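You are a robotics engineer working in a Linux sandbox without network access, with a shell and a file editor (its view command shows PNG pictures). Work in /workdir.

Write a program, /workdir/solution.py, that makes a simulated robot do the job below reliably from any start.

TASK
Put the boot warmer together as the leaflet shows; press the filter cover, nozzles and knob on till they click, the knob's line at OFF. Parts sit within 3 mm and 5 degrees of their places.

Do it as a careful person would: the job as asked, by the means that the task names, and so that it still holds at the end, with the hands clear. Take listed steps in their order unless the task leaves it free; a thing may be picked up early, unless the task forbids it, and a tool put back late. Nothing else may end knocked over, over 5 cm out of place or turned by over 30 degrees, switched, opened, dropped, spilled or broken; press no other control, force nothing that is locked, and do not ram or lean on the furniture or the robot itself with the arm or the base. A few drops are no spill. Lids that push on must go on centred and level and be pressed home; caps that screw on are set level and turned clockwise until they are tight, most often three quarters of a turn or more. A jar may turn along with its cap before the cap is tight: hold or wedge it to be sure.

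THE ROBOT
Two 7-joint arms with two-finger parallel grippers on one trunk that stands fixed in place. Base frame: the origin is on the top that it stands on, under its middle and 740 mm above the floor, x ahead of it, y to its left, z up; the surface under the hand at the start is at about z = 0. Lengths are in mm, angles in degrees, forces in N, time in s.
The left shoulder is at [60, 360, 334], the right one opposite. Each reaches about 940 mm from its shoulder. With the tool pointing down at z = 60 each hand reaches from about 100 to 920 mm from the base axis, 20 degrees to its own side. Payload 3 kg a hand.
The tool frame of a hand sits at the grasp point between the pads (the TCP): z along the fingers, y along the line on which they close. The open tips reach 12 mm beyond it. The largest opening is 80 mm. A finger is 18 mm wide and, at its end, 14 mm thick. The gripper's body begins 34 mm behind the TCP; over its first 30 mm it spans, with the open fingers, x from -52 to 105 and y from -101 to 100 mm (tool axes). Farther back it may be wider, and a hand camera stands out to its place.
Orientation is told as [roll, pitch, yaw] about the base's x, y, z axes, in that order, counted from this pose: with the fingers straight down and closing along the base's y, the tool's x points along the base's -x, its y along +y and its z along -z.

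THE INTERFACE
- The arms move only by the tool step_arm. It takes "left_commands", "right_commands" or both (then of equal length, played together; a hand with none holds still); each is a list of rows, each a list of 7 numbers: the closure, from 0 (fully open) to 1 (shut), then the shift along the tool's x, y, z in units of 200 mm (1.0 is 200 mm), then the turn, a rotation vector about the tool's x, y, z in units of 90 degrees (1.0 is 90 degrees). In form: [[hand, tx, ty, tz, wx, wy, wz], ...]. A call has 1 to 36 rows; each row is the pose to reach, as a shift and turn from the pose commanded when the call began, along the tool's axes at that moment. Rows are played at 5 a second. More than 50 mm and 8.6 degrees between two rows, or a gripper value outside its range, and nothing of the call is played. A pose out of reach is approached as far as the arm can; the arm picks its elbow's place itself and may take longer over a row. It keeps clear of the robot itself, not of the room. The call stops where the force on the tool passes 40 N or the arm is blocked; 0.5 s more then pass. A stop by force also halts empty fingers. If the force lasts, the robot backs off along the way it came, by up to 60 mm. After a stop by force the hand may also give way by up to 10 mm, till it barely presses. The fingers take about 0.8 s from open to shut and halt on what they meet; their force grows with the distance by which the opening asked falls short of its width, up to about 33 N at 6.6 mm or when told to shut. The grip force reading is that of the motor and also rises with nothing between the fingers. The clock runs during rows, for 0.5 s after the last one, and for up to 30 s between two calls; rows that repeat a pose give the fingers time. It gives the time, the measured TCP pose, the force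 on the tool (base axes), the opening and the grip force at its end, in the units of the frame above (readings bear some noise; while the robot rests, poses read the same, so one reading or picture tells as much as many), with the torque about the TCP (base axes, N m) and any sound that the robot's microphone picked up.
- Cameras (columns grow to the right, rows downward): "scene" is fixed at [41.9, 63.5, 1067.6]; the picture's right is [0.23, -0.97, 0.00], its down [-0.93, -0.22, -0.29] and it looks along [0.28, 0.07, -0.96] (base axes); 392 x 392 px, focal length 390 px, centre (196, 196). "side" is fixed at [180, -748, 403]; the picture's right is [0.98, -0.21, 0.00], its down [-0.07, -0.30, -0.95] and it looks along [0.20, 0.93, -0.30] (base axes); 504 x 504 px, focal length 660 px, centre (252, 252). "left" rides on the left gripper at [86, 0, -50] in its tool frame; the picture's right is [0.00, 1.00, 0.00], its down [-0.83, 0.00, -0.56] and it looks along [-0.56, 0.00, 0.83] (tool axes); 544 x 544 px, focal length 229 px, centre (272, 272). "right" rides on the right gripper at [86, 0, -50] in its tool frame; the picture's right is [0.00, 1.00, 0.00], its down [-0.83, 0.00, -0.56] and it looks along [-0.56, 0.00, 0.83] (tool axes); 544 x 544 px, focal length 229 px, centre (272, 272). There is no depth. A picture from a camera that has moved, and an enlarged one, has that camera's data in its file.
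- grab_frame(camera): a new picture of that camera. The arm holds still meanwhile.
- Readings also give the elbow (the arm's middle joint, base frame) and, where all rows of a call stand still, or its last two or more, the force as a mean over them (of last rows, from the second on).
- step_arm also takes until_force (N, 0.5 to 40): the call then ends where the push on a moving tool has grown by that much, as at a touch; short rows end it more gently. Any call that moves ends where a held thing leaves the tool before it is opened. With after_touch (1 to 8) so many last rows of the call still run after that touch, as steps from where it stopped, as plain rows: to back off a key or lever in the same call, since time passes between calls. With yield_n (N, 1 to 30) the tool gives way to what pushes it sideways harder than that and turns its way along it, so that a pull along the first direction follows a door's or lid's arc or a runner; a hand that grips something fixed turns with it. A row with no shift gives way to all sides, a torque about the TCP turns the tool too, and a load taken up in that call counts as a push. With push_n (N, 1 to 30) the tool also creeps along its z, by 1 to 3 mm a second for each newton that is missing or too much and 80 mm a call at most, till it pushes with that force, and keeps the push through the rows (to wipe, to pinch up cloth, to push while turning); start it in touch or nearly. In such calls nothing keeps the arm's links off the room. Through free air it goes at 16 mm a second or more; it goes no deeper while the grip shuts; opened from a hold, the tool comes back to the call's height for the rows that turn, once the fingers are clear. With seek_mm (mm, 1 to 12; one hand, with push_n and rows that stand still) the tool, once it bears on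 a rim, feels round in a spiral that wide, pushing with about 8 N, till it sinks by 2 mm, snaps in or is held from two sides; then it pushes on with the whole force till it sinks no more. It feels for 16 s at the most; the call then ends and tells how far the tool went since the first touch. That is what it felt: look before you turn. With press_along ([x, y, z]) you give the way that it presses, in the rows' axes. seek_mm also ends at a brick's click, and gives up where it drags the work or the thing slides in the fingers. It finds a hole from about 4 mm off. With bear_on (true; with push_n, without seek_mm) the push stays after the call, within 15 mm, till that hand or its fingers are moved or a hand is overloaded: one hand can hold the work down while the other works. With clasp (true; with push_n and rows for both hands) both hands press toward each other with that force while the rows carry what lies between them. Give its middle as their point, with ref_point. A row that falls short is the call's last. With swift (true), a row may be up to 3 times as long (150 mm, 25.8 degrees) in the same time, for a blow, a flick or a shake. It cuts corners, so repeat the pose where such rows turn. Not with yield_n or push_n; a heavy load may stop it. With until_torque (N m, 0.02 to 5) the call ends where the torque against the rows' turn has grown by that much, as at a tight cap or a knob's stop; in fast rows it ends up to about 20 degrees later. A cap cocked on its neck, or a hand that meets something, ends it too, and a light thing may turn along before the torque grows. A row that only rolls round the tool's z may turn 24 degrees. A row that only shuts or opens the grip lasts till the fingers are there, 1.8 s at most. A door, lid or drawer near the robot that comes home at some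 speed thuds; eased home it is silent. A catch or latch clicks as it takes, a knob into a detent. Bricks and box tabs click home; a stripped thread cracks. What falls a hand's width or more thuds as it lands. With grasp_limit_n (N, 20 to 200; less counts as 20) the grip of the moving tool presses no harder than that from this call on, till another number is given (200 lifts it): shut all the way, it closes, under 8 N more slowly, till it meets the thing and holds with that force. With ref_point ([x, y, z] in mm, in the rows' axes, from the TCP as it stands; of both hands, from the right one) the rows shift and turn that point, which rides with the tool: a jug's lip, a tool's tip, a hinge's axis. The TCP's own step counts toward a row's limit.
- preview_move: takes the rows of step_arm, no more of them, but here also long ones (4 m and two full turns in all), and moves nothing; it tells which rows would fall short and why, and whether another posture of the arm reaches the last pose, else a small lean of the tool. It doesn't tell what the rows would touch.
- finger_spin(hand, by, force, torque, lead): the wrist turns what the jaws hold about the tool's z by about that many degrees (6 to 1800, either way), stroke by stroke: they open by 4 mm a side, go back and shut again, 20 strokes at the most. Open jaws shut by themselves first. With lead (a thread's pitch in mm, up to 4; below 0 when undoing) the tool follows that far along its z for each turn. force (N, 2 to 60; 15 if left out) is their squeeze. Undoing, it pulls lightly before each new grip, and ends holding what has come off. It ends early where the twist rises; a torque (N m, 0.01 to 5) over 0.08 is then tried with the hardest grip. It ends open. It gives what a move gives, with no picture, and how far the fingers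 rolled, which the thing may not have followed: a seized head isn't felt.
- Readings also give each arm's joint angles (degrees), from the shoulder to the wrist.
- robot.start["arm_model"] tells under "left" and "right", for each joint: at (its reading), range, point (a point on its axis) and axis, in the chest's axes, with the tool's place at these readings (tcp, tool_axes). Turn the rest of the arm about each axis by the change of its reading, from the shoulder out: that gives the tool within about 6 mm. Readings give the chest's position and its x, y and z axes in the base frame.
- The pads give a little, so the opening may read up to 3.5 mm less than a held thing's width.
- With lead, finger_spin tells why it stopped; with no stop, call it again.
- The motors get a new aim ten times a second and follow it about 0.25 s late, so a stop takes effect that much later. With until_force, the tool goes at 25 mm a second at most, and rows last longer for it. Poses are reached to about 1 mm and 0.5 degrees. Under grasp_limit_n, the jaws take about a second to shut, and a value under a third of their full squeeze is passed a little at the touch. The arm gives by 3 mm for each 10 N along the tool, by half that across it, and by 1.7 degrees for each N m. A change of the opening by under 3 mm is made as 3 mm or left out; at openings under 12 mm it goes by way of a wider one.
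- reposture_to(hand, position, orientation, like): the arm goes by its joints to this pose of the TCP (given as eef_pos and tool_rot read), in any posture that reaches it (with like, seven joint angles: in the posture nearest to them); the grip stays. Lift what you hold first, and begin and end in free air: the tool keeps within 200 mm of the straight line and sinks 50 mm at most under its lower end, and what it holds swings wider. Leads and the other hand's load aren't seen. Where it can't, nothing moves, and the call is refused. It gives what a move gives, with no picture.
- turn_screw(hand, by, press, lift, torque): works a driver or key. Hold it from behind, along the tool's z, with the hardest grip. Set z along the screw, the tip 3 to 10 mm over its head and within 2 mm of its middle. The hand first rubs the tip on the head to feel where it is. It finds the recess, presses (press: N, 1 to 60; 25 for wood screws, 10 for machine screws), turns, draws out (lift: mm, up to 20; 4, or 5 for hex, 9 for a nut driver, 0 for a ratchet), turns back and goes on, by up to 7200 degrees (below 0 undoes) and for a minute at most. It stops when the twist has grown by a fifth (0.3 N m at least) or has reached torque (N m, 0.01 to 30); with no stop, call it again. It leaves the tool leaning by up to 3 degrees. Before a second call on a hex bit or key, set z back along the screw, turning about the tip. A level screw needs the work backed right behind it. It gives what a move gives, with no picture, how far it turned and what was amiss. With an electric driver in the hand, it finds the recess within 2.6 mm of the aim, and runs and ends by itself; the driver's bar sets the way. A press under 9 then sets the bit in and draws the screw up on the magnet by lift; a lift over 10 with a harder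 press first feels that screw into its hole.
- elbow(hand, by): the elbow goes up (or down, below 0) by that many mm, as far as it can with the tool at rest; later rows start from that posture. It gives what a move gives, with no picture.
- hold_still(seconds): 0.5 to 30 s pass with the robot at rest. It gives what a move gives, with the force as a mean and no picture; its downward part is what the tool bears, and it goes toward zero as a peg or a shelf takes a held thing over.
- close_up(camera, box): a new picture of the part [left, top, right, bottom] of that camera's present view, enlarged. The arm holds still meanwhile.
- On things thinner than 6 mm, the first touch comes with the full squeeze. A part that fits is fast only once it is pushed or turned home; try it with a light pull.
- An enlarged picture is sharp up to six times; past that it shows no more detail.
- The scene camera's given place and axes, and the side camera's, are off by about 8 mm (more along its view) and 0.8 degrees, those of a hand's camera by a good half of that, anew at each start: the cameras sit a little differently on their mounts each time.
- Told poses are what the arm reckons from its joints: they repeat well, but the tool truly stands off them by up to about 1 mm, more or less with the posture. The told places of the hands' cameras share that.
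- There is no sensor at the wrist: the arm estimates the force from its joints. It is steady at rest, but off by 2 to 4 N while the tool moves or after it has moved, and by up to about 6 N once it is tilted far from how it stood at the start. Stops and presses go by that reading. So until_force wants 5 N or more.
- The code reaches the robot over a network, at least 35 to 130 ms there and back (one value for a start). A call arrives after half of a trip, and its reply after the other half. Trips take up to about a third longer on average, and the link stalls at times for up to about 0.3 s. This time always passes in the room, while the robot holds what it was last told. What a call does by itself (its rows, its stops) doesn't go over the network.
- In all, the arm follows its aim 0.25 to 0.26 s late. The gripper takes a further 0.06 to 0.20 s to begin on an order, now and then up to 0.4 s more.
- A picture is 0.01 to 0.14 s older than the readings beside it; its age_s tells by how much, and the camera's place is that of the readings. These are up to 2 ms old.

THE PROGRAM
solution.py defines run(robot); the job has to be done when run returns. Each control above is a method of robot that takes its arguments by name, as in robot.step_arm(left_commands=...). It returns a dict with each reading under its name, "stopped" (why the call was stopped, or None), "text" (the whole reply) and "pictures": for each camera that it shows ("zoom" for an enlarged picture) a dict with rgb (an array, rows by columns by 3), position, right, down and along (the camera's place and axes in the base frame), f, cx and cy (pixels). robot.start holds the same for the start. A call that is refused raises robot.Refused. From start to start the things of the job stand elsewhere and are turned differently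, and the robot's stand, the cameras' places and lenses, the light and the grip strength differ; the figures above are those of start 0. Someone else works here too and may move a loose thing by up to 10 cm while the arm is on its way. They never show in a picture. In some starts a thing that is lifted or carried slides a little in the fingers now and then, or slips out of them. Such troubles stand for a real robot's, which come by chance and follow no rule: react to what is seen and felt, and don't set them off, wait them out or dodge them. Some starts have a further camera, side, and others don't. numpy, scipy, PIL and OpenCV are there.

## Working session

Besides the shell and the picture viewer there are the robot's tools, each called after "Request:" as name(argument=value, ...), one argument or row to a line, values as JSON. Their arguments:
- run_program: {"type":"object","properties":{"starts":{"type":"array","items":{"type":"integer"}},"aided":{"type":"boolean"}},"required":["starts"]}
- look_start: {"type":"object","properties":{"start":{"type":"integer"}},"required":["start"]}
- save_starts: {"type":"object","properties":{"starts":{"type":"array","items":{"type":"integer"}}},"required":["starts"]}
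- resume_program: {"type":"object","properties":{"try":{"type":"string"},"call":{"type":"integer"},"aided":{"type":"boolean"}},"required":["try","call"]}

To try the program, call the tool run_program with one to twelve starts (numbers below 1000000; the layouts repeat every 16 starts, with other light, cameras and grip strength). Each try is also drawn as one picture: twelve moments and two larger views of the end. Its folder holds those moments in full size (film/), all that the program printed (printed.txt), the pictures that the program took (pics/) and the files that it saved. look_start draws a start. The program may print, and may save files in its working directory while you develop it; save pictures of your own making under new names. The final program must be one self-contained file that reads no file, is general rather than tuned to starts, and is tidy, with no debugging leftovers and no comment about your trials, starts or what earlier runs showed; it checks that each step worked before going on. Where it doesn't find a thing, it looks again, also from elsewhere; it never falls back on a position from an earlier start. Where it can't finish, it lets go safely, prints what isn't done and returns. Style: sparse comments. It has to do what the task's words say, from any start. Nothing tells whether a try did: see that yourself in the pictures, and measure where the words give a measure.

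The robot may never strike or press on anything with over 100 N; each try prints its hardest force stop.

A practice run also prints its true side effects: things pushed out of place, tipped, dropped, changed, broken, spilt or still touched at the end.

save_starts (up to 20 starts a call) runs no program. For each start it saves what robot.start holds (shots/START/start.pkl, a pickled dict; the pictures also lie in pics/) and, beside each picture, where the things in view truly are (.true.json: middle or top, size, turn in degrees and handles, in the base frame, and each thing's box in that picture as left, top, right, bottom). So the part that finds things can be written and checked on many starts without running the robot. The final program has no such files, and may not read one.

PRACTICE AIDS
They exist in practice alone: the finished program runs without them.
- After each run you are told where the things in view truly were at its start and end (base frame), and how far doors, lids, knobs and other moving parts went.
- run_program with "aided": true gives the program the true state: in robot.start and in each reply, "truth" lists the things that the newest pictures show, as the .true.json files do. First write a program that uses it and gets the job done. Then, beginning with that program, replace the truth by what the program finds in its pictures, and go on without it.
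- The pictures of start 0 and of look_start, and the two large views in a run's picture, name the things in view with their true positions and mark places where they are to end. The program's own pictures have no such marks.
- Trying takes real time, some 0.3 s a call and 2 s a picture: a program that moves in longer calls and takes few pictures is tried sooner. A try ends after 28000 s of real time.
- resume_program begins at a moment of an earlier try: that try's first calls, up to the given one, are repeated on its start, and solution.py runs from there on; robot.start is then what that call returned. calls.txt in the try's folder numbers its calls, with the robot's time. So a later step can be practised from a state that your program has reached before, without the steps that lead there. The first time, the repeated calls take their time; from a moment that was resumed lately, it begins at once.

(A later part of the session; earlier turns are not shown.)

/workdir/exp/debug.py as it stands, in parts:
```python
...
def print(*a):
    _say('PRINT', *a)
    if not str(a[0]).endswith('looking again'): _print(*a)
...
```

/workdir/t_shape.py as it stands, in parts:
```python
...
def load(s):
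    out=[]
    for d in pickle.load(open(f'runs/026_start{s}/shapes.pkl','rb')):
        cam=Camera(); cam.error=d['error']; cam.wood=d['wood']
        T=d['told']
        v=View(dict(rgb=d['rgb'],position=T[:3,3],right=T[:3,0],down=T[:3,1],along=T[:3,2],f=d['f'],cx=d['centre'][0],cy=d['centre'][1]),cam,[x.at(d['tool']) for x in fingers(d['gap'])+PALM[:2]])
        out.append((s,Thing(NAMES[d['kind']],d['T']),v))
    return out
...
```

```bash
cd /workdir && sed -n 330,640p src/e_vision.py
```

```text
        riders = [Thing(kind, base.T @ seat) for kind, seat in seats]
        found = in_views(all_edges, views, base, others + riders)(reach)
        for rider, (_, seat) in zip(riders, seats):
            for edges in in_views(all_edges, views, rider, [base, *others, *riders])(reach):
                edges.points = place(seat, edges.points)
                found.append(edges)
        return found

    return adjust(base, measure, slider(base), leeway, (2.5 * leeway[0], 1.5, 1, 0.7))


def settle_held(part, tool, gap, view, things):
    """Fits how the part sits between the pads: they let it slide in their plane and turn about their line."""
    before, best = part.T, (-1.0, part.T)
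    squash = np.diag([1, (gap + 1) / part.kind.size[0] if part.kind.soft else 1, 1, 1])
    firm, loose = (1.5, 1.2, 1.2, 0.5), (6, 1.2, 6, 7)
    guesses = [(0, 0, firm, 0), *((sink, 0, firm, 0.04 + 0.008 * abs(sink)) for sink in (4, -4, 8, -8, 12, 16, 20, 24)),
               (0, 0, loose, 0.2 if part.kind is LONG_TUBE else 0.12)]
    if part.kind in TUBES:
        guesses += [(0, side * swing, loose, 0.22) for swing in range(8, 81, 8) for side in (-1, 1)]
    for sink, swing, leeway, handicap in guesses:
        grip = pose(R=turn(Y, swing)) @ np.linalg.inv(tool) @ shifted(before, -sink * Z)

        def move(offsets):
            part.T = tool @ nudge(np.r_[offsets[:3], 0, offsets[3], 0]) @ squash @ grip

        if best[0] + handicap < 0.97:
            share, _ = adjust(part, in_views(held_edges, [view], part, things), move, leeway, (2.5 * leeway[0], 2, 1.2, 0.8))
            if share - handicap > best[0]:
                best = share - handicap, part.T @ np.linalg.inv(squash @ grip) @ grip
    share, part.T = best
    if part.kind.soft and gap_between(part.T, before)[0] < 4:   # squeezed foam shows its place less well than it was taken
        part.T = before
    return share


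def shows_colour(thing, views, things):
    """Whether most of what the views show of the thing has its colour."""
    points, colours = place(thing.T, 0.8 * thing.kind.shell + 0.2 * thing.kind.middle), []
    for view in views:
        pixels = view.project(points[view.shows(points, solids_of(things, thing))]).astype(int)
        colours += list(view.labels[pixels[:, 1], pixels[:, 0]] == LABEL[thing.kind.colour])
    return len(colours) > 5 and np.mean(colours) > 0.5


def knob_line(knob, view):
    """Turns the knob's frame so that its y runs along the white line on its top; False if none shows."""
    steps = np.arange(-13.5, 13.6, 0.15)
    top = np.stack(np.meshgrid(steps, steps, KNOB.height), -1)[:, :, 0]
    inside = (np.hypot(top[..., 0], top[..., 1]) < 13.5) & view.shows(place(knob.T, top), [])
    if inside.mean() < 0.4:
        return False
    red = np.float32(sample(view.tones()[..., 0], view.project(place(knob.T, top))))
    red[~inside] = np.median(red[inside])
    pale = cv2.morphologyEx(red, cv2.MORPH_BLACKHAT, cv2.getStructuringElement(cv2.MORPH_ELLIPSE, (35, 35))) * inside
    _, patches = cv2.connectedComponents(np.uint8(pale > 0.55 * pale.max()))
    line = top[patches == patches.flat[pale.argmax()]][:, :2]
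    if pale.max() < 0.12 or len(line) < 300:
        return False
    spreads, axes = np.linalg.eigh(np.cov(line.T))
    way = axes[:, 1] * np.sign(axes[:, 1] @ line.mean(0))
    if spreads[1] < 5 * spreads[0] or way @ unit(line.mean(0)) < 0.93:
        return False
    knob.T = knob.T @ pose(R=turn(Z, np.degrees(np.arctan2(way[1], way[0])) - 90))
    return True


def which_way_up(part, views, things):
    """Flips the part's frame so that its signs lie where the views show them; in doubt, toward upright."""
    def evidence(T):
        total = 3 * T[2, 2]
        for view in views:
            slips = skin((-1.2, -1.2, -1.2), (1.2, 1.2, 1.2), 0.8)[:, None]
            for image, points, ways, _ in shown_marks(view, T, part.kind.signs, solids_of(things, part)):
                light, dark = (sample(image, view.project(place(T, points + slips + side * ways))) for side in (1, -1))
                total += (np.tanh((light - dark) / 0.15) - 0.35).sum(1).max()
        return total

    part.T = max((part.T @ flip for flip in part.kind.flips()), key=evidence)


def settle_tumbled(part, guesses, views, things):
    """Fits the pose of a part that may lie in any attitude, from each of the guesses; returns the best share."""
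    kind = part.kind

    def fit(T, reaches):
        middle = place(T, kind.middle)[0]

        def move(offsets):
            part.T = shifted(nudge(offsets) @ shifted(T, -middle), middle)

        return adjust(part, in_views(all_edges, views, part, things), move, [8] * 3 + [20] * 3, reaches)[0], part.T

    fits = sorted((fit(T, (8, 5, 3, 2)) for T in guesses), key=lambda entry: -entry[0])
    share, part.T = max((fit(T @ flip, (4, 2, 1.2, 0.8)) for _, T in fits[:3] for flip in kind.flips()), key=lambda entry: entry[0])
    if kind is not NOZZLE:
        which_way_up(part, views, things)
    flat = pose(R=kind.level(part.T[:3, :3]))
    if gap_between(flat, part.T)[1] < 4:
        part.T = shifted(flat, part.middle - place(flat, kind.middle)[0])
    return share


def calibrate(base, views):
    """Fits the base's place together with how the cameras of the views sit on their mounts."""
    cameras = list(dict.fromkeys(view.camera for view in views))

    def stage(measure, reaches, T, errors):
        base.T = T
        slide = slider(base)

        def move(offsets):
            slide(offsets[:3])
            for camera, error in zip(cameras, errors + offsets[3:].reshape(-1, 6)):
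                camera.error = error

        leeway = np.array([30, 30, 5] + [5, 5, 8, 0.5, 0.5, 0.5] * len(cameras))
        share = adjust(base, in_views(measure, views, base, []), move, leeway, reaches, np.r_[0, 0, 0, errors.ravel()])[0]
        return share, base.T, np.array([camera.error for camera in cameras])

    _, T, errors = stage(outline_edges, (30, 18, 10, 5, 3, 3), base.T, np.array([camera.error for camera in cameras]))
    flips = [stage(mark_edges, (3, 2, 1.5), T @ pose(R=turn(Z, flip)), errors) for flip in (0, 180)]
    return stage(mark_edges, (1.5, 1, 1, 1), *max(flips, key=lambda fit: fit[0])[1:])[0]


# ---------------------------------------------------------------- finding things

CELL = 4.0
GRID = np.stack(np.meshgrid(np.arange(-40, 740, CELL), np.arange(-800, 1100, CELL), 0.0), -1)[:, :, 0]


def cells(points):
    return (points[..., :2] - GRID[0, 0, :2]) / CELL


def footprint(points, shape=GRID.shape[:2]):
    mask = np.zeros(shape, np.uint8)
    return cv2.fillConvexPoly(mask, cv2.convexHull(np.int32(np.round(16 * points))), 1, shift=4)


def grown(mask, by):
    size = 2 * round(abs(by) / CELL) + 1
    disc = cv2.getStructuringElement(cv2.MORPH_ELLIPSE, (size, size))
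    return (cv2.dilate if by > 0 else cv2.erode)(np.uint8(mask), disc) > 0


def mean_over(image, mask):
    return cv2.filter2D(np.float32(image), -1, np.float32(mask) / max(mask.sum(), 1), borderType=cv2.BORDER_CONSTANT)


def fill(volume, kind, start):
    """How well the kind's shape can take up the high values near the start, and no more; then the poses that do best."""
    def mean_at(T, points):
        spots = (place(T, points) - GRID[0, 0])[..., ::-1] / CELL
        return map_coordinates(volume, np.moveaxis(spots, -1, 0), order=1, cval=-1).mean(-1)

    shell, random = kind.shell - kind.middle, np.random.default_rng(0)
    poses = np.array([pose(start, R) for R in Rotation.random(40, random).as_matrix()])
    for spread in np.geomspace(1, 0.15, 12) * kind.size.max() / 8:
        shifts, spins = random.normal(0, spread, (2, len(poses), 30, 3)) * (np.arange(30) > 0)[:, None]
        trials = shifted(np.repeat(poses[:, None], 30, 1), shifts)
        trials[..., :3, :3] = turn(spins.reshape(-1, 3), 1).reshape(-1, 30, 3, 3) @ trials[..., :3, :3]
        poses = trials[np.arange(len(poses)), mean_at(trials, shell - 2 * np.sign(shell)).argmax(1)]
    scores = mean_at(poses, 0.7 * shell) - np.maximum(mean_at(poses, shell + 12 * np.sign(shell)) + 0.5, 0)
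    return scores.max(), poses[np.argsort(-scores)[:24]] @ pose(-kind.middle)


class Chart:
    """What a set of views says about the space over the table, leaving out what known things account for."""

    def __init__(self, views, fixtures=()):
        self.views, self.labels = views, [view.labels.copy() for view in views]
        self.rays = [view.coarse_rays() for view in views]
        self.things = []
        self.wood = (self.layers(0.0) == LABEL["wood"]).any(0)
        patches = cv2.findNonZero(np.uint8(grown(grown(self.wood, -12), 12)))
        self.table = footprint(patches[:, 0]) > 0 if patches is not None else self.wood
        self.ground = self.wood | ~self.table
        for view, rays, labels in zip(views, self.rays, self.labels):
            eye = view.T[:3, 3]
            spots = cells(eye - rays * eye[2] / np.minimum(rays[..., 2:], -1e-3))
            floor = view.enlarged(sample(np.float32(self.table), np.clip(spots, -1, 1e4) + 0.5) < 0.5)
            labels[floor & (labels == LABEL["white"])] = LABEL["hidden"]
        self.fixtures = [solid for solid in fixtures if solid is not TABLE]
        self.account_for(self.fixtures, PALETTE.keys() - {"wood"})
        for solid in self.fixtures:
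            self.ground |= solid.distance(GRID + 60 * Z) < 25

    def layers(self, z):
        """The label that each view shows for each cell at this height."""
        return np.array([view.over_grid(labels, z, LABEL["hidden"])[0] for view, labels in zip(self.views, self.labels)])

    def account_for(self, solids, colours):
        for view, rays, labels in zip(self.views, self.rays, self.labels):
            mask = view.enlarged(covered(view.T[:3, 3], rays, solids, 2.0))
            labels[mask & np.isin(labels, [LABEL[colour] for colour in colours])] = LABEL["hidden"]

    def add(self, thing):
        self.things.append(thing)
        self.account_for(thing.solids, {LEAFLET: PALETTE, BOARD: []}.get(thing.kind, [thing.kind.colour]))
        self.ground |= grown(footprint(cells(place(thing.T, np.vstack(thing.kind.pieces)))), 8)

    def votes(self, colour, z):
        """From 1 where all views show the colour at this height, to -1 where all see through to the table."""
        worth = np.zeros(len(LABEL), np.float32)
        worth[[LABEL["wood"], LABEL["brown"]]] = -1
        worth[LABEL[colour]] = 1
        layers = self.layers(z)
        return worth[layers].sum(0) / np.maximum((layers != LABEL["hidden"]).sum(0), min(3, len(layers)))

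    def floors(self, kind):
        on_board = np.zeros_like(self.wood)
        for board in [thing for thing in self.things if thing.kind is BOARD and kind in KIT]:
            on_board = board.solids[0].distance(GRID + 8 * Z) < 1
            yield BOARD.height, on_board
        yield 0.0, self.table & ~on_board

    def candidates(self, kind, stances, bias):
        """The poses, each a stance shifted over the table or the peg board, that fit the views best."""
        votes, found = functools.lru_cache(None)(lambda z: self.votes(kind.colour, z)), []
        for stance in stances:
            solid, points = kind.solids[0].at(stance), place(stance, np.vstack(kind.pieces))
            top = kind.height if kind is LEAFLET else 2 * solid.centre[2]
            half = int(abs(points[:, :2]).max() / CELL) + 5
            steps = np.arange(-half, half + 1) * CELL
            patch = np.stack(np.meshgrid(steps, steps, 0.0), -1)[:, :, 0]
            heights = np.round(top * np.array([0.3, 0.7] if top < 70 else [0.12, 0.37, 0.62, 0.87]))
            foot = footprint(points[:, :2] / CELL + half, patch.shape[:2]) > 0
            around = mean_over(self.ground, grown(foot, 12) & ~grown(foot, 4)) - 1 + bias
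            if kind not in KIT:
                around += 0.3 - mean_over(self.wood, foot & ~grown(foot, -12))
            for floor, allowed in self.floors(kind):
                inside = [mean_over(votes(z + floor), solid.distance(patch + z * Z) < -2) for z in heights]
                score = np.where(allowed, np.mean(inside, 0) + around, -1)
                for _ in range(5):
                    cell = np.unravel_index(score.argmax(), score.shape)
                    found.append((score[cell], shifted(stance, GRID[cell] + floor * Z)))
                    cv2.circle(score, tuple(map(int, cell[::-1])), 7, -1, -1)
        return sorted(found, key=lambda entry: -entry[0])

    def find(self, kind, stances, least, bias=0.0, confirm=lambda thing, merit: True):
        """Adds the confirmed thing of this kind whose colour and edges show best; None if there is none."""
        solids, found = solids_of(self.things), []
        for score, T in self.candidates(kind, stances, bias):
            thing = Thing(kind, T)
            known = any(np.linalg.norm(thing.middle - t.middle) < kind.size.min() and thing.upright == t.upright for _, t in found)
            if score > least and len(found) < 5 and not known and room(place(T[None], kind.shell), solids)[0] > -7:
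                found.append((score + settle(thing, self.views, self.things, 7 if kind in KIT else 14)[0], thing))
                least = max(least, score - 0.35)
        for merit, thing in sorted(found, key=lambda entry: -entry[0]):
            if confirm(thing, merit):
                self.add(thing)
                return thing
        return None

    def volume(self, kind):
        """For the space over the table, from 1 where all views that see it show the kind's colour, to -1 where none does."""
        heights, solids = np.arange(0, 200, CELL), self.fixtures + solids_of(self.things)
        total, count = np.zeros((2, len(heights), *GRID.shape[:2]), np.float32)
        for view, rays, labels in zip(self.views, self.rays, self.labels):
            known = np.float32(np.min([solid.entry(view.T[:3, 3], rays) for solid in solids], 0))
            alike = view.labels == LABEL[kind.colour]
            worth = np.float32(np.where(alike, labels != LABEL["hidden"], -1.0 * (view.labels != LABEL["hidden"])))
            for level, z in enumerate(heights):
                votes, depth = view.over_grid(worth, z, 0)
                votes *= depth < view.over_grid(known, z, 0)[0] + 3
                total[level] += votes
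                count[level] += votes != 0
        return (total - 1) / (count + 1)

    def heaps(self, kind, bias):
        """For the places where the kind's colour is left over, the best first: poses in any attitude that fill them."""
        volume, found = self.volume(kind), []
        width = int(0.7 * kind.size.min() / CELL)
        cores = uniform_filter(volume, width) - 0.5 * uniform_filter(volume, 4 * width) + bias
        for _ in range(8):
            z, y, x = cell = np.unravel_index(cores.argmax(), cores.shape)
            cores[tuple(slice(max(k - 10, 0), k + 11) for k in cell)] = -np.inf
            score, poses = fill(volume, kind, GRID[y, x] + CELL * z * Z)
            if score > 0.1:
                found.append((score + bias[y, x], poses))
        found.sort(key=lambda entry: -entry[0])
        middles = [place(poses[0], kind.middle) for _, poses in found]
        return [(score, poses) for k, (score, poses) in enumerate(found)
                if all(np.linalg.norm(middles[k] - other) > kind.size.min() for other in middles[:k])]

    def clutter(self):
        """Boxes round whatever else hides the table."""
        holes = grown(grown(~self.ground, 4), -4)
        count, patches, boxes, _ = cv2.connectedComponentsWithStats(np.uint8(grown(grown(holes, -8), 8)))
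        heights = np.zeros(GRID.shape[:2])
        for z in np.arange(12.0, 289, 12):
            heights[(heights == z - 12) & ~(self.layers(z) == LABEL["wood"]).any(0)] = z
        return [Solid(GRID[y, x] - (2, 2, 0), GRID[y + h - 1, x + w - 1] + (2, 2, 6 + np.percentile(heights[patches == k], 97)))
                for k, (x, y, w, h, _) in enumerate(boxes) if k]


def stances(kind, yaws, R=np.eye(3)):
    return [kind.resting(turn(Z, yaw) @ R) for yaw in yaws]


def usual_stances(kind):
    if kind is LEAFLET:
        return [pose(R=turn(Z, yaw)) for yaw in range(-120, -59, 3)]
    upright = stances(kind, (0,) if kind.round else range(0, 90 if kind is BOARD else 180, 6 if kind is BASE else 15))
    return upright + stances(kind, range(0, 180, 9), turn(Y, 90)) if kind in TUBES else upright
```

```bash
cd /workdir && cat src/f_robot.py src/a_geometry.py; cat exp/debug.py exp/drop.py exp/collect.py; cat t_tumble.py
```

```text
# ---------------------------------------------------------------- the robot's controls

class Trouble(Exception):
    """A step did not go as planned."""


class Refusal(Trouble):
    """The robot would not make a move."""


class Arms:
    def __init__(self, robot):
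        self.robot, self.reading = robot, dict(robot.start)
        self.plan = Planner(robot.start)
        self.closure = dict.fromkeys(HANDS, 0.0)
        pictures = robot.start["pictures"]
        self.cameras = {hand: Camera(np.linalg.inv(self.tool(hand)) @ told_pose(pictures[hand])) for hand in HANDS}
        self.cameras["scene"] = Camera()
        self.full = {hand: pictures[hand] for hand in HANDS}
        self.held = self.holder = self.grip = None      # the part in a hand, that hand, and its pose in the tool's frame
        self.clicked = False

    def call(self, control, **arguments):
        try:
            reply = getattr(self.robot, control)(**arguments)
        except self.robot.Refused as refusal:
            raise Refusal(f"{control} was refused: {refusal}") from None
        self.reading.update(reply)
        self.clicked |= "snap" in str(reply.get("heard"))
        for hand in HANDS:
            self.plan.q[hand] = np.array(self.reading[hand + "_joint angles"], float)
        if self.held and (self.gap(self.holder) < 10 or "left the tool" in str(reply.get("stopped"))):
            lost, self.held = self.held, None
            lost.T = shifted(lost.T, -lost.T[2, 3] * Z)
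            raise Trouble(f"the {lost.kind.name} has slipped out of the hand")
        if self.held:
            self.held.T = self.tool(self.holder) @ self.grip
        return reply

    def hold(self, hand, part):
        """Notes that the part, as it now stands, goes with the hand."""
        self.held, self.holder, self.grip = part, hand, np.linalg.inv(self.tool(hand)) @ part.T

    def tool(self, hand):
        R = Rotation.from_euler("xyz", self.reading[hand + "_tool_rot"], degrees=True).as_matrix()
        return pose(self.reading[hand + "_eef_pos"], R @ TOOL_DOWN)

    def gap(self, hand):
        return self.reading[hand + "_finger_gap"]

    def rows(self, hand, goal, stride=30.0, rest=0):
        T = self.tool(hand)
        shift = (goal[:3, 3] - T[:3, 3]) @ T[:3, :3]
        spin = Rotation.from_matrix(T[:3, :3].T @ goal[:3, :3]).as_rotvec(degrees=True)
        count = int(np.clip(np.ceil(max(np.linalg.norm(shift) / stride, np.linalg.norm(spin) / 6)), 1, 36 - rest))
        parts = np.minimum(np.arange(1, count + rest + 1) / count, 1)
        return {hand + "_commands": [[self.closure[hand], *map(float, np.r_[shift / 200, spin / 90] * k)] for k in parts]}

    def glide(self, hand, goal, stride=30.0, rest=0, **options):
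        """Moves the tool along a straight line."""
        return self.call("step_arm", **self.rows(hand, goal, stride, rest), **options)

    def go(self, hand, goal, stride=30.0, rest=2, **options):
        """A glide that has to arrive."""
        reply = self.glide(hand, goal, stride, rest, **options)
        distance, angle = gap_between(self.tool(hand), goal)
        if reply["stopped"] or distance > 4 or angle > 3:
            raise Trouble(f"the {hand} hand did not arrive: {reply['stopped'] or 'it fell short'}")

    def jaws(self, hand, gap, **options):
        self.closure[hand] = float(np.clip(1 - gap / 80, 0, 1))
        return self.glide(hand, self.tool(hand), rest=2, **options)

    def bear_down(self, hand, force, **options):
        """Pushes straight down with the force."""
        T = self.tool(hand)
        self.glide(hand, T, rest=8, push_n=force, press_along=(-Z @ T[:3, :3]).tolist(), **options)

    def swing(self, hand, q):
        """Moves the arm by its joints to a posture near by; False if it ends in another."""
        T = self.plan.chains[hand].forward(q)
        orientation = Rotation.from_matrix(T[:3, :3] @ TOOL_DOWN).as_euler("xyz", degrees=True)
        reply = self.call("reposture_to", hand=hand, position=T[:3, 3].tolist(), orientation=orientation.tolist(),
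                          like=q.tolist())
        if reply["stopped"]:
            raise Trouble(f"the {hand} arm was stopped on its way: {reply['stopped']}")
        return not self.astray(hand, q)

    def astray(self, hand, q):
        chain = self.plan.chains[hand]
        return np.linalg.norm((chain.spheres(self.plan.q[hand]) - chain.spheres(q))[chain.link > 2], axis=1).max() > 25

    def travel(self, hand, goal):
        """Takes the arm through free air to the posture."""
        for stride in (35, 30, 22, 15):
            route = Router(self.plan, hand, goal, self.gap(hand), self.held, self.grip).route()
            if route is None:
                break
            stops = [q for a, b in zip(route, route[1:])
                     for q in np.linspace(a, b, 2 + int(abs(a - b).max() / stride))[1:]]
            with contextlib.suppress(Refusal):
                if all(self.swing(hand, q) for q in stops):
                    return
        raise Trouble(f"no clear way for the {hand} arm")

    def park(self, hand):
        if self.astray(hand, PARKED[hand]):
            self.travel(hand, PARKED[hand])

    def screens(self, hand):
        own = [solid.at(self.tool(hand)) for solid in fingers(self.gap(hand)) + PALM[:2]] if hand in HANDS else []
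        balls = [(ball, radius) for h, chain in self.plan.chains.items()
                 for ball, radius, link in zip(chain.spheres(self.plan.q[h]), chain.radii, chain.link)
                 if h != hand or link < 6]
        return own, np.array([(*ball, radius) for ball, radius in balls])

    def picture(self, hand, points=None, margin=6.0):
        """A picture of the hand's camera; with points, an enlarged one of the part that shows them."""
        camera, screens = self.cameras[hand], self.screens(hand)
        if points is None:
            return View(self.call("grab_frame", camera=hand)["pictures"][hand], camera, *screens).balance()
        whole = View(self.full[hand], camera, *screens)
        whole.told = self.tool(hand) @ camera.mount
        pixels = np.clip(whole.project(points), 0, whole.size)
        low, high = pixels.min(0), pixels.max(0)
        half = np.clip((high - low).max() / 2 + margin, whole.size.min() / 12, whole.size.min() / 2)
        middle = np.clip((low + high) / 2, half, whole.size - half)
        box = np.r_[middle - half, middle + half].tolist()
        return View(self.call("close_up", camera=hand, box=box)["pictures"]["zoom"], camera, *screens)

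    def aim(self, hand, eye, target, spins):
        """Brings the hand's camera to the eye point or near it, facing the target; False if it can't."""
        mount, shoulder = self.cameras[hand].mount, self.plan.chains[hand].shoulder
        gaze = mount[:3, :3] @ turn(X, 15) @ Z
        own = unit(Y - gaze * gaze[1])
        inward = unit((shoulder - eye) * (1, 1, 0)) * np.sign(np.linalg.norm((shoulder - eye)[:2]) - 400)
        poses, handicaps = [], []
        for shift, (rank, spin) in itertools.product((0, 60, 130, 200), enumerate(spins)):
            at = eye + shift * inward
            ahead, across = unit(target - at), turn(Z, spin) @ Y
            across = unit(across - ahead * (across @ ahead))
            R = np.array([across, np.cross(ahead, across), ahead]).T @ np.array([own, np.cross(gaze, own), gaze])
            poses.append(pose(at - R @ mount[:3, 3], R))
            handicaps.append(shift / 15 + 0.4 * rank)
        q = self.plan.reach(hand, np.array(poses), handicaps)
        if q is not None:
            self.park(other_hand(hand))
            self.travel(hand, q)
            self.call("hold_still", seconds=0.5)
        return q is not None


"""Assembles the boot warmer in the leaflet's order, with both arms and their hand cameras."""
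import contextlib
import copy
import functools
import itertools

import cv2
import numpy as np
from scipy.ndimage import gaussian_filter1d, map_coordinates, uniform_filter
from scipy.sparse.csgraph import dijkstra
from scipy.spatial.transform import Rotation

X, Y, Z = np.eye(3)
TOOL_DOWN = np.diag([-1.0, 1.0, -1.0])
HANDS = ("left", "right")


# ---------------------------------------------------------------- geometry

def unit(v):
    v = np.asarray(v, float)
    return v / np.maximum(np.linalg.norm(v, axis=-1, keepdims=True), 1e-9)


def turn(axis, degrees):
    return Rotation.from_rotvec(np.multiply.outer(degrees, axis), degrees=True).as_matrix()


def pose(p=(0, 0, 0), R=np.eye(3)):
    T = np.eye(4)
    T[:3, :3], T[:3, 3] = R, p
    return T


def shifted(T, by):
    T = T.copy()
    T[..., :3, 3] += by
    return T


def place(T, points):
    return np.asarray(points, float) @ np.swapaxes(T[..., :3, :3], -1, -2) + T[..., None, :3, 3]


def gap_between(A, B):
    angle = Rotation.from_matrix(A[:3, :3].T @ B[:3, :3]).magnitude()
    return np.linalg.norm(A[:3, 3] - B[:3, 3]), np.degrees(angle)


def ring(r, z, n=36):
    a = np.arange(n) * 2 * np.pi / n
    return np.stack([r * np.cos(a), r * np.sin(a), np.full(n, float(z))], 1)


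def corners(low, high):
    return np.array(list(itertools.product(*zip(low, high))), float)


def skin(low, high, spacing):
    """Points over the surface of a box."""
    axes = [np.linspace(a, b, max(2, int(np.ceil((b - a) / spacing)) + 1)) for a, b in zip(low, high)]
    grid = np.stack(np.meshgrid(*axes), -1).reshape(-1, 3)
    return grid[((grid == low) | (grid == high)).any(1)]


class Solid:
    """A box, or a cylinder along its own z."""

    def __init__(self, low, high, round_=False, T=np.eye(4)):
        self.low, self.high, self.round = np.array(low, float), np.array(high, float), round_
        self.T, self.half = T, (self.high - self.low) / 2
        self.R = T[:3, :3]
        self.centre = T[:3, 3] + self.R @ (self.low + self.half)
        self.reach = np.linalg.norm(self.half)

    def at(self, T):
        return Solid(self.low, self.high, self.round, T @ self.T)

    def distance(self, points):
        p = (points - self.centre) @ self.R
        if self.round:
            d = np.stack([np.hypot(p[..., 0], p[..., 1]) - self.half[0], abs(p[..., 2]) - self.half[2]], -1)
        else:
            d = abs(p) - self.half
        return np.linalg.norm(np.maximum(d, 0), axis=-1) + np.minimum(d.max(-1), 0)

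    def entry(self, eye, rays, grow=0.0):
        """At which multiple of each ray from the eye the solid begins; infinite where it is missed."""
        o, d = (eye - self.centre) @ self.R, rays @ self.R
        d = np.where(abs(d) < 1e-9, 1e-9, d)
        half = self.half + grow
        t = np.stack([(-half - o) / d, (half - o) / d])
        enter, leave = t.min(0).max(-1), t.max(0).min(-1)
        if self.round:
            a, b = d[..., 0] ** 2 + d[..., 1] ** 2, d[..., :2] @ o[:2]
            root = np.sqrt(np.maximum(b * b - a * (o[:2] @ o[:2] - half[0] ** 2), 0))
            enter, leave = np.maximum(enter, (-b - root) / a), np.minimum(leave, (-b + root) / a)
        return np.where((enter < leave) & (leave > 0), enter, np.inf)


def cylinder(r, z0, z1, x=0.0, y=0.0):
    return Solid((x - r, y - r, z0), (x + r, y + r, z1), True)




# ---- development logging
import time as _time, pickle as _pickle
np.set_printoptions(precision=1, suppress=True, linewidth=260)
_LOG = open('debug.txt', 'w', buffering=1)
def _say(*a): print(*a, file=_LOG)
_N = [0]; _ARMS = []
_print = print
def _say(*a): _print(*a, file=_LOG)
def print(*a):
    _say('PRINT', *a)
    if not str(a[0]).endswith('looking again'): _print(*a)
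_call = Arms.call
def _logged(self, control, **k):
    if not _ARMS: _ARMS.append(self)
    _N[0] += 1
    try: r = _call(self, control, **k)
    except Trouble as e: _say(f'#{_N[0]}', e); raise
    h = k.get('hand') or ('left' if 'left_commands' in k else 'right')
    opts = {a: b for a, b in k.items() if not a.endswith('commands') and a not in ('position', 'orientation', 'like', 'hand', 'box', 'press_along')}
    if control == 'step_arm' or r.get('stopped') or r.get('heard'):
        _say(f"  #{_N[0]} t{r['clock']} {control[:4]} {h[0]}", opts or '', self.tool(h)[:3, 3], 'F', np.array(r[h + '_ft_force']), 'gap', self.gap(h), r[h + '_gripper_force'],
             'touch' if 'as much as was asked' in str(r.get('stopped')) else ('STOP ' + str(r['stopped'])[:110]) if r.get('stopped') else '', ('HEARD ' + str(r['heard'])) if r.get('heard') else '', r.get(f'the {h} tool went since the first touch', ''))
    return r
Arms.call = _logged
def _overlay(view, things, name):
    im = np.ascontiguousarray(np.clip(255 * (view.rgb / 255) ** 0.75, 0, 255).astype(np.uint8))
    for th in things:
        pts = base_rims()[1] if th.kind is BASE else outline(view, th.kind.pieces, th.T, 70)[0]
        for u in view.project(place(th.T, pts)):
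            if abs(u).max() < 3000: cv2.circle(im, tuple(((u - .5) * 16).astype(int).tolist()), 14, (255, 255, 0), -1, cv2.LINE_AA, 4)
    cv2.imwrite(f'v{_N[0]:03d}_{name}.jpg', im[..., ::-1])
def _plain(x):
    if isinstance(x, View): return dict(view=cv2.imencode('.jpg', np.uint8(x.rgb), [1, 97, cv2.IMWRITE_JPEG_SAMPLING_FACTOR, 0x111111])[1], told=x.told, f=x.f, centre=x.centre, error=x.camera.error, wood=x.camera.wood, hand=[_plain(s) for s in x.hand], arms=x.arms)
    if isinstance(x, Solid): return dict(solid=(x.low, x.high, x.round, x.T))
    if isinstance(x, Thing): return dict(thing=x.kind.name, T=x.T, fitted=x.fitted)
    if isinstance(x, (list, tuple)): return [_plain(y) for y in x]
    return x
def _wrap_fit(name):
    f = globals()[name]
    def g(thing, *a, **k):
        views = [x for x in a if isinstance(x, View)] or next(x for x in a if isinstance(x, list))
        if len(views) > 2: return f(thing, *a, **k)
        rec = (name, _plain(thing), [_plain([y for y in x if y is not thing] if isinstance(x, list) else x) for x in a], k)
        T0 = thing.T; r = f(thing, *a, **k)
        rv = Rotation.from_matrix(thing.T[:3, :3] @ T0[:3, :3].T).as_rotvec(degrees=True)
        _say(f'    @{_N[0]} {name} {thing.kind.name} ->', thing.T[:3, 3], 'by', thing.T[:3, 3] - T0[:3, 3], rv, np.round(np.array(r, float), 2).tolist() if r is not None else '')
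        tag = f'{name}_{thing.kind.name.split()[-1][:4]}'
        _overlay(views[0], [thing], tag)
        _pickle.dump(rec, open(f'v{_N[0]:03d}_{tag}.pkl', 'wb'))
        return r
    globals()[name] = g
for _n in ('settle', 'settle_base', 'settle_held', 'knob_line', 'ring_end_down'): _wrap_fit(_n)
_next = Planner.next_transfer
def _next_logged(self, step, seat, *a, **k):
    _pickle.dump((_plain(self.things), _plain(self.unseen), self.bare_table, self.q, self.home, self.shunned, step.kind.name, seat), open(f'p{_N[0]:03d}.pkl', 'wb'))
    t0 = _time.process_time(); t = _next(self, step, seat, *a, **k)
    _say(f'== #{_N[0]}', step.kind.name, *((t.part.kind.name, t.part.middle, 'FIT' if t.goal is seat else f'ASIDE {t.goal[:3, 3]}', t.pick.hand, 'tilt', t.pick.grasp.tilt, 'z', round(t.pick.grasp.T[2, 3]), 'cost', round(t.cost)) if t else ['NONE']), round(_time.process_time() - t0), 's')
    return t
Planner.next_transfer = _next_logged
_stock = Job.take_stock
def _stock_logged(self, views, *a, **k):
    _pickle.dump((_plain(views), _plain([self.plan.base] + self.fitted())), open(f'stock{_N[0]:03d}.pkl', 'wb'))
    r = _stock(self, views, *a, **k)
    _say(f'STOCK #{_N[0]}', ' '.join(f"{t.kind.name[:4] if t.kind in TUBES else t.kind.name.split()[-1][:4]}{'' if t.upright else '~'}({','.join(map(str, t.middle.round().astype(int)))})" for t in self.plan.things if not t.fitted))
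    return r
Job.take_stock = _stock_logged
_confirm = Job.confirm
def _confirm_logged(self, part, merit):
    n = _N[0]; r = _confirm(self, part, merit)
    if _N[0] > n: _say('  confirm', part.kind.name, part.middle, round(merit, 2), r)
    return r
Job.confirm = _confirm_logged
_stays = Job.look_at_seat
def _stays_logged(self, part, seat, hand):
    global adjust
    f = adjust
    def g(thing, *b, **k):
        T0 = thing.T; r = f(thing, *b, **k); _say('    stays', thing.kind.name, thing.T[:3, 3] - seat[:3, 3], np.round(r, 2).tolist(), 'in hand', round((T0 - seat)[2, 3], 1)); return r
    adjust = g
    try: return _stays(self, part, seat, hand)
    finally:
        adjust = f
        if part.kind is KNOB: _say('    LINE', round(gap_between(part.T, seat)[1], 1))
Job.look_at_seat = _stays_logged
_init = Trouble.__init__
def _trouble(self, *a): _say(f'TROUBLE #{_N[0]}', *a); _init(self, *a)
Trouble.__init__ = _trouble


def _truth(job):
    t = job.arms.reading.get('truth', [])
    return [x for x in (t['things'] if isinstance(t, dict) else t) if 'centre' in x]

def drop_parts(job, rng, parts, odd=(35, 120)):
    arms, plan = job.arms, job.plan
    for part in parts:
        try:
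            t = plan.transfer(part, part.T, STAND_OFF, 24)
            if not t or t.cost > 22: continue
            hand = t.pick.hand
            job.grasp(part, t.pick); job.way_back = t; job.back_out()
            for _ in range(30):
                where = rng.random(); base = plan.base.T
                board = [b for b in plan.things if b.kind is BOARD]
                if where < 0.2: p = place(base, (rng.uniform(-170, 170), rng.uniform(-100, 80), 60))[0]
                elif where < 0.3 and board: p = board[0].middle + (*rng.uniform(-70, 70, 2), 8)
                else: p = plan.bare_table[rng.integers(len(plan.bare_table))]
                if not 200 < p[0] < 540 or np.linalg.norm((p - base[:3, 3])[:2]) > 380: continue
                R = turn(Z, rng.uniform(0, 360)) @ TOOL_DOWN @ turn(Y, rng.uniform(*odd)) @ turn(Z, rng.uniform(-30, 30))
                T = pose(p + rng.uniform(90, 150) * Z, R)
                q = plan.reach(hand, T[None])
                if q is not None and plan.arm_room(hand, q[None], plan.obstacles((part,)), load=place(arms.grip, part.kind.shell))[0] > 10: break
            else:
                job.put_down(t); continue
            arms.travel(hand, q)
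            _say('DROP', part.kind.name, T[:3, 3])
            arms.held = None; arms.jaws(hand, 79); arms.call('hold_still', seconds=1.5)
            part.T = pose(p)
            plan.unseen = plan.unseen + [cylinder(70, 0, p[2] + 45, *p[:2])]
        except Trouble as e:
            try: job.free_hands()
            except Trouble: pass


def run(robot):
    job = Job(robot); job.begin(); arms, plan = job.arms, job.plan
    rng = np.random.default_rng(int(abs(robot.start['left_eef_pos'][0] * 10)))
    parts = plan.loose(CARTRIDGE) + plan.loose(KNOB) + plan.loose(COVER) + plan.loose(NOZZLE)[:3] + plan.loose(FILTER) + [plan.loose(LONG_TUBE)[0], plan.loose(SHORT_TUBE)[0]]
    drop_parts(job, rng, parts)
    for hand in HANDS: arms.park(hand)
    plan.unseen = list(UNSEEN)
    truth = {}
    def note():
        for t in _truth(job):
            m = np.array(t['centre'])
            truth[t['name'], tuple((m / 6).round())] = t
    pic = arms.picture
    def picture(*a, **k):
        v = pic(*a, **k); note(); return v
    arms.picture = picture
    views, zooms = job.look_round(plan.base.T[:3, 3], True)
    settle_base(plan.base, zooms, [], (8, 8, 2))
    _pickle.dump((_plain(views), _plain([plan.base]), list(truth.values())), open('after.pkl', 'wb'))
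    names = {k.name: k for k in KIT}; before = [t for t in plan.loose() if t not in parts]
    for n, t in enumerate(list(truth.values())):
        if t['name'] not in names: continue
        kind, m = names[t['name']], np.array(t['centre'], float)
        if m[2] < -20 or any(np.linalg.norm(b.middle - m) < 5 for b in before): continue
        shots = []
        for az in (180, 60, 300):
            eye = m * (1, 1, 0) + 240 * turn(Z, az) @ X + 370 * Z
            for hand in sorted(HANDS, key=lambda h: abs(np.linalg.norm((eye - plan.chains[h].shoulder)[:2]) - 450)):
                try:
                    if arms.aim(hand, eye, m, ANY_SPIN):
                        shots.append(pic(hand, m + 0.5 * np.linalg.norm(kind.size) * np.vstack([np.eye(3), -np.eye(3)]), 15)); break
                except Trouble: pass
        _pickle.dump((t, _plain(shots)), open(f'near{n:02d}.pkl', 'wb'))
        for k, v in enumerate(shots): cv2.imwrite(f'near{n:02d}_{k}.jpg', v.rgb[..., ::-1])
    job.withdraw()
from rp import *
import glob
def stock(run):
    views,known,truth=loadp(run+'/after.pkl')
    P=Planner(pickle.load(open('/workdir/shots/0/start.pkl','rb')))
    chart=Chart(views,P.fixtures); chart.add(known[0]); away=np.linalg.norm(GRID-known[0].T[:3,3],axis=-1); bias=-np.maximum(away-350,0)/700
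    chart.find(LEAFLET,usual_stances(LEAFLET),0.05,bias); chart.find(BOARD,usual_stances(BOARD),0.4,bias)
    return chart,bias,truth
if __name__=='__main__':
  for s in sys.argv[1:]:
    run=f'runs/038_start{s}'; chart,bias,truth=stock(run); near=[loadp(f)+[f] for f in sorted(glob.glob(run+'/near*.pkl'))]; ims=[]
    for kind in SEARCH_ORDER:
        t0=time.time()
        for score,guesses in chart.heaps(kind,bias):
            part=Thing(kind,guesses[0]); m=[n for n in near if n[0]['name']==kind.name and np.linalg.norm(n[0]['centre']-part.middle)<40]
            if not m: print(s,kind.name,part.middle.round(),'no close-up','score %.2f'%score); continue
            t,shots,f=min(m,key=lambda n:np.linalg.norm(n[0]['centre']-part.middle)); e0=np.linalg.norm(t['centre']-part.middle); t1=time.time()
            share=settle_tumbled(part,guesses,shots,chart.things)
            print(s,f[-10:-4],kind.name,part.middle.round(),'err %.1f -> %.1f'%(e0,np.linalg.norm(t['centre']-part.middle)),'tilt',t['tilt'],round(np.degrees(np.arccos(part.T[2,2].clip(-1,1)))),'score %.2f share %.2f'%(score,share),'%.1f s'%(time.time()-t0),flush=True)
            near=[n for n in near if n[2]!=f]
            overlay(shots[0],[part],f'/tmp/tum_{s}_{f[-6:-4]}.jpg')
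    print(s,'MISSED',[(n[2][-10:-4],n[0]['name'],n[0]['centre']) for n in near])
```

```bash
cd /workdir && cp -r src /tmp/src_ctx9_start && cat src/b_arm.py | sed -n 1,45p && cat rp.py && cat t_plan.py && export OMP_NUM_THREADS=1 && python3 - <<'E'
from rp import *
import glob
for f in sorted(glob.glob('runs/038_start*/near*.pkl')):
    t,_=pickle.load(open(f,'rb')); print(f[9:], t['name'], t['centre'], t['tilt'])
E
```

```text
# ---------------------------------------------------------------- the arms' shape and kinematics

PALM = [Solid((-23, -101, -62), (23, 101, -33)), Solid((-32, -104, -104), (32, 104, -62)),
        Solid((-53, -24, -82), (-25, 24, -41)), Solid((72, -15, -83), (110, 15, -46)),
        Solid((30, -7, -110), (80, 7, -68)), Solid((-45, -100, -158), (45, 90, -104))]
PALM_POINTS = np.vstack([skin(s.low, s.high, 14 if s.high[2] > -50 else 22) for s in PALM])


def fingers(gap):
    sections = [(-6, 12, 0, 14, 9), (-16, -6, 6, 20, 10), (-34, -16, 11, 26, 11)]
    return [Solid((-w, min(s * (gap / 2 + a), s * (gap / 2 + b)), z0), (w, max(s * (gap / 2 + a), s * (gap / 2 + b)), z1))
            for z0, z1, a, b, w in sections for s in (-1, 1)]


def finger_points(gap):
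    return np.vstack([skin(s.low, s.high, 9.5) for s in fingers(gap)])


class Chain:
    """Kinematics of one arm, for whole batches of postures, and spheres that cover its links."""

    def __init__(self, model, chest):
        self.rest = np.array(model["at"], float)
        self.low, self.high = np.array(model["range"], float).T
        self.points = place(chest, model["point"])
        self.axes = unit(np.array(model["axis"]) @ chest[:3, :3].T)
        tool = Rotation.from_matrix(np.array(model["tool_axes"]).T).as_matrix()
        self.tool = chest @ pose(model["tcp"], tool)
        self.shoulder = self.points[0]
        cross = np.cross(np.eye(3), self.axes[:, None])
        self.skew, self.skew2 = cross, cross @ cross
        self.cover_links()

    def cover_links(self):
        shoulder, upper, elbow, wrist, flange = self.points[[0, 2, 3, 4, 6]]
        a2, a4, a6 = self.axes[[1, 3, 5]]
        up = unit(upper - shoulder)
        fore = self.axes[4] * np.sign(self.axes[4] @ (wrist - elbow))
        down = self.tool[:3, 2]
        neck = flange - down * ((flange - wrist) @ down)
        rods = [(0, shoulder - 200 * Z, shoulder, 60, 5), (1, shoulder - 72 * a2, shoulder + 72 * a2, 60, 4),
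                (1, shoulder - 70 * Z - 35 * a2, shoulder - 70 * Z - 35 * a2, 62, 1),
                (2, shoulder + 70 * up + 35 * a2, shoulder + 260 * up, 62, 5),
                (3, elbow - 55 * a4, elbow + 55 * a4, 60, 3), (3, upper - 50 * up, elbow, 58, 3),
                (4, elbow, wrist - 300 * fore, 60, 3), (5, wrist - 280 * fore, wrist - 215 * fore, 60, 3),
from dev import *
import pickle
def un(x):
    if isinstance(x,dict) and 'view' in x:
        cam=Camera(); cam.error=x['error']; cam.wood=x['wood']; T=x['told']
        return View(dict(rgb=cv2.imdecode(x['view'],1),position=T[:3,3],right=T[:3,0],down=T[:3,1],along=T[:3,2],f=x['f'],cx=x['centre'][0],cy=x['centre'][1]),cam,un(x['hand']),x['arms'])
    if isinstance(x,dict) and 'solid' in x: return Solid(*x['solid'])
    if isinstance(x,dict) and 'thing' in x:
        t=Thing(NAMES.get(x['thing'],COLLAR),x['T']); t.fitted=x['fitted']; return t
    if isinstance(x,(list,tuple)): return [un(y) for y in x]
    return x
def loadp(f): return un(pickle.load(open(f,'rb')))
def planner(f):
    things,unseen,bare,q,home,shunned,kind,seat=loadp(f)
    P=Planner(pickle.load(open('/workdir/shots/0/start.pkl','rb'))); P.things,P.unseen,P.bare_table,P.q,P.home=things,unseen,bare,q,home
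    P.base=[t for t in things if t.kind is BASE][0]
    step=[s for s in leaflet_steps() if s.kind.name==kind and np.linalg.norm((P.base.T@s.seat-seat)[:3,3])<5][0]
    return P,step,seat
def overlay(view,things,name):
    im=np.ascontiguousarray(np.clip(255*(view.rgb/255)**0.75,0,255).astype(np.uint8))
    for th in things:
        pts=outline(view,th.kind.pieces,th.T,70)[0]
        if th.kind is BASE: pts=np.vstack([pts,base_rims()[1]])
        for u in view.project(place(th.T,pts)):
            if abs(u).max()<3000: cv2.circle(im,tuple(((u-.5)*16).astype(int).tolist()),12,(255,255,0),-1,cv2.LINE_AA,4)
    cv2.imwrite(name,im[...,::-1])
def topview(P,name,extra=()):
    im=np.full((900,800,3),255,np.uint8); c=P.base.T[1,3]
    px=lambda p: np.stack([400-(p[...,1]-c)*0.9,800-p[...,0]*0.9],-1)
    for s,col in [(s,(200,200,200)) for s in P.fixtures if s is not TABLE]+[(s,(0,0,255)) for s in P.unseen]+[(s,(0,120,0)) for t in P.things for s in t.solids]+[(s,(255,0,0)) for s in extra]:
        pts=np.vstack([ring(s.half[0],z,24) for z in (-s.half[2],s.half[2])])@s.R.T+s.centre if s.round else place(s.T,corners(s.low,s.high))
        cv2.polylines(im,[cv2.convexHull(np.int32(px(pts)))],True,col,1); cv2.putText(im,str(int(pts[:,2].max())),tuple(np.int32(px(s.centre)).tolist()),0,.35,col)
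    for p in px(P.bare_table): cv2.circle(im,tuple(np.int32(p).tolist()),1,(150,200,255),-1)
    cv2.imwrite(name,im)
from dev import *
def setup(s):
    P=Planner(load(s)); P.things=true_things(s); P.q=dict(PARKED); P.unseen=[]
    base=[t for t in P.things if t.kind is BASE][0]; by=base.T[1,3]; P.base=base; P.home=base.T
    if not [t for t in P.things if t.kind is LEAFLET and abs(t.T[1,3]-by)<200]: P.things.append(Thing(LEAFLET,pose((522,by,0),turn(Z,-90))))
    if not [t for t in P.things if t.kind is BOARD]: P.things.append(Thing(BOARD,pose((378,by+265,0))))
    edge=[t for t in P.things if t.kind is BOARD][0].T[1,3]+130
    g=np.array([(x,y,0.) for x in range(100,640,20) for y in np.arange(by-400,edge-45,20)]); P.bare_table=g
    return P,base
if __name__=='__main__':
  for s in map(int,sys.argv[1:]):
    P,base=setup(s); line=f'== {s}: '; t0=time.time()
    for st in leaflet_steps():
      for n in range(8):
        goal=base.T@st.seat
        r=P.next_transfer(st,goal)
        if not r:
            part=P.loose(st.kind)[0]; line+=f"{st.kind.name} FAIL{part.middle} | "; part.T=goal; part.fitted=True; break
        pick,put,part=r.pick,r.put,r.part; h=pick.hand; P.q[other_hand(h)]=PARKED[other_hand(h)]
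        a=Router(P,h,pick.q_above,pick.grasp.gap).route(); P.q[h]=pick.q_above
        if part.kind is COLLAR:
            d=r.goal[:3,3]-part.T[:3,3]; b0=base.T; base.T=dragged(base.T,part.T[:3,3],d)
            for t in P.things:
                if t.fitted: t.T=base.T@np.linalg.inv(b0)@t.T
            line+=f'SLIDE {d[:2]} {np.round(gap_between(base.T,P.home))} {h[0]} c{r.cost:.0f} {bool(a)} | '; continue
        b=Router(P,h,put.q_above,pick.grasp.width,part,np.linalg.inv(pick.grasp.T)).route(); P.q[h]=put.q_above
        fin=r.goal is goal
        line+=f"{part.kind.name.split()[-1][:4]}{'' if fin else ' ASIDE'+str(part.T[:2,3].round())+str(r.goal[:2,3].round())} {h[0]}{pick.grasp.tilt}{'F' if abs(pick.q[4])>110 else ''} c{r.cost:.0f}{'' if a and b else ' NOROUTE'+str((bool(a),bool(b)))} | "
        part.T=r.goal
        if fin: part.fitted=True; break
    print(line,round(time.time()-t0),flush=True)
start14/near02.pkl long tube [466.0, 470.0, 80.0] 0
start14/near05.pkl charcoal cartridge [371.0, 129.0, 86.0] 90
start14/near06.pkl charcoal cartridge [356.0, 244.0, 71.0] 90
start14/near07.pkl air filter [397.0, -139.0, 12.0] 0
start14/near09.pkl nozzle [680.0, -132.0, 22.0] 90
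start14/near10.pkl nozzle [467.0, -127.0, 21.0] 0
start14/near11.pkl nozzle [551.0, -203.0, 21.0] 0
start14/near12.pkl filter cover [416.0, -187.0, 14.0] 180
start14/near13.pkl timer knob [440.0, 108.0, 77.0] 90
start3/near02.pkl long tube [187.0, -199.0, 16.0] 90
start3/near04.pkl short tube [137.0, 210.0, 50.0] 0
start3/near05.pkl charcoal cartridge [164.0, 452.0, 21.0] 0
start3/near06.pkl charcoal cartridge [496.0, 205.0, 9.0] 90
start3/near07.pkl air filter [367.0, -3.0, 103.0] 84
start3/near08.pkl nozzle [363.0, -141.0, 21.0] 0
start3/near09.pkl nozzle [174.0, -292.0, 22.0] 90
start3/near10.pkl nozzle [495.0, 16.0, 22.0] 90
start3/near13.pkl timer knob [285.0, -106.0, 10.0] 0
start4/near02.pkl long tube [467.0, 155.0, 16.0] 90
start4/near03.pkl short tube [413.0, -116.0, 50.0] 0
start4/near05.pkl charcoal cartridge [369.0, 338.0, 83.0] 0
start4/near06.pkl charcoal cartridge [254.0, 516.0, 21.0] 0
start4/near07.pkl air filter [329.0, 206.0, 88.0] 21
start4/near08.pkl nozzle [324.0, 0.0, 21.0] 0
start4/near10.pkl nozzle [407.0, 5.0, 21.0] 0
start4/near11.pkl nozzle [480.0, -79.0, 21.0] 0
start4/near12.pkl filter cover [230.0, 129.0, 14.0] 0
start6/near01.pkl long tube [485.0, 454.0, 80.0] 0
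start6/near04.pkl short tube [407.0, 647.0, 50.0] 0
start6/near05.pkl charcoal cartridge [465.0, 430.0, 20.0] 90
start6/near06.pkl charcoal cartridge [125.0, 565.0, 20.0] 54
start6/near07.pkl air filter [87.0, 585.0, 12.0] 0
start6/near08.pkl nozzle [226.0, 182.0, 21.0] 0
start6/near09.pkl nozzle [326.0, 662.0, 38.0] 90
start6/near10.pkl nozzle [376.0, 175.0, 21.0] 0
start6/near12.pkl filter cover [306.0, 248.0, 92.0] 90
start6/near13.pkl timer knob [474.0, 154.0, 10.0] 180
```

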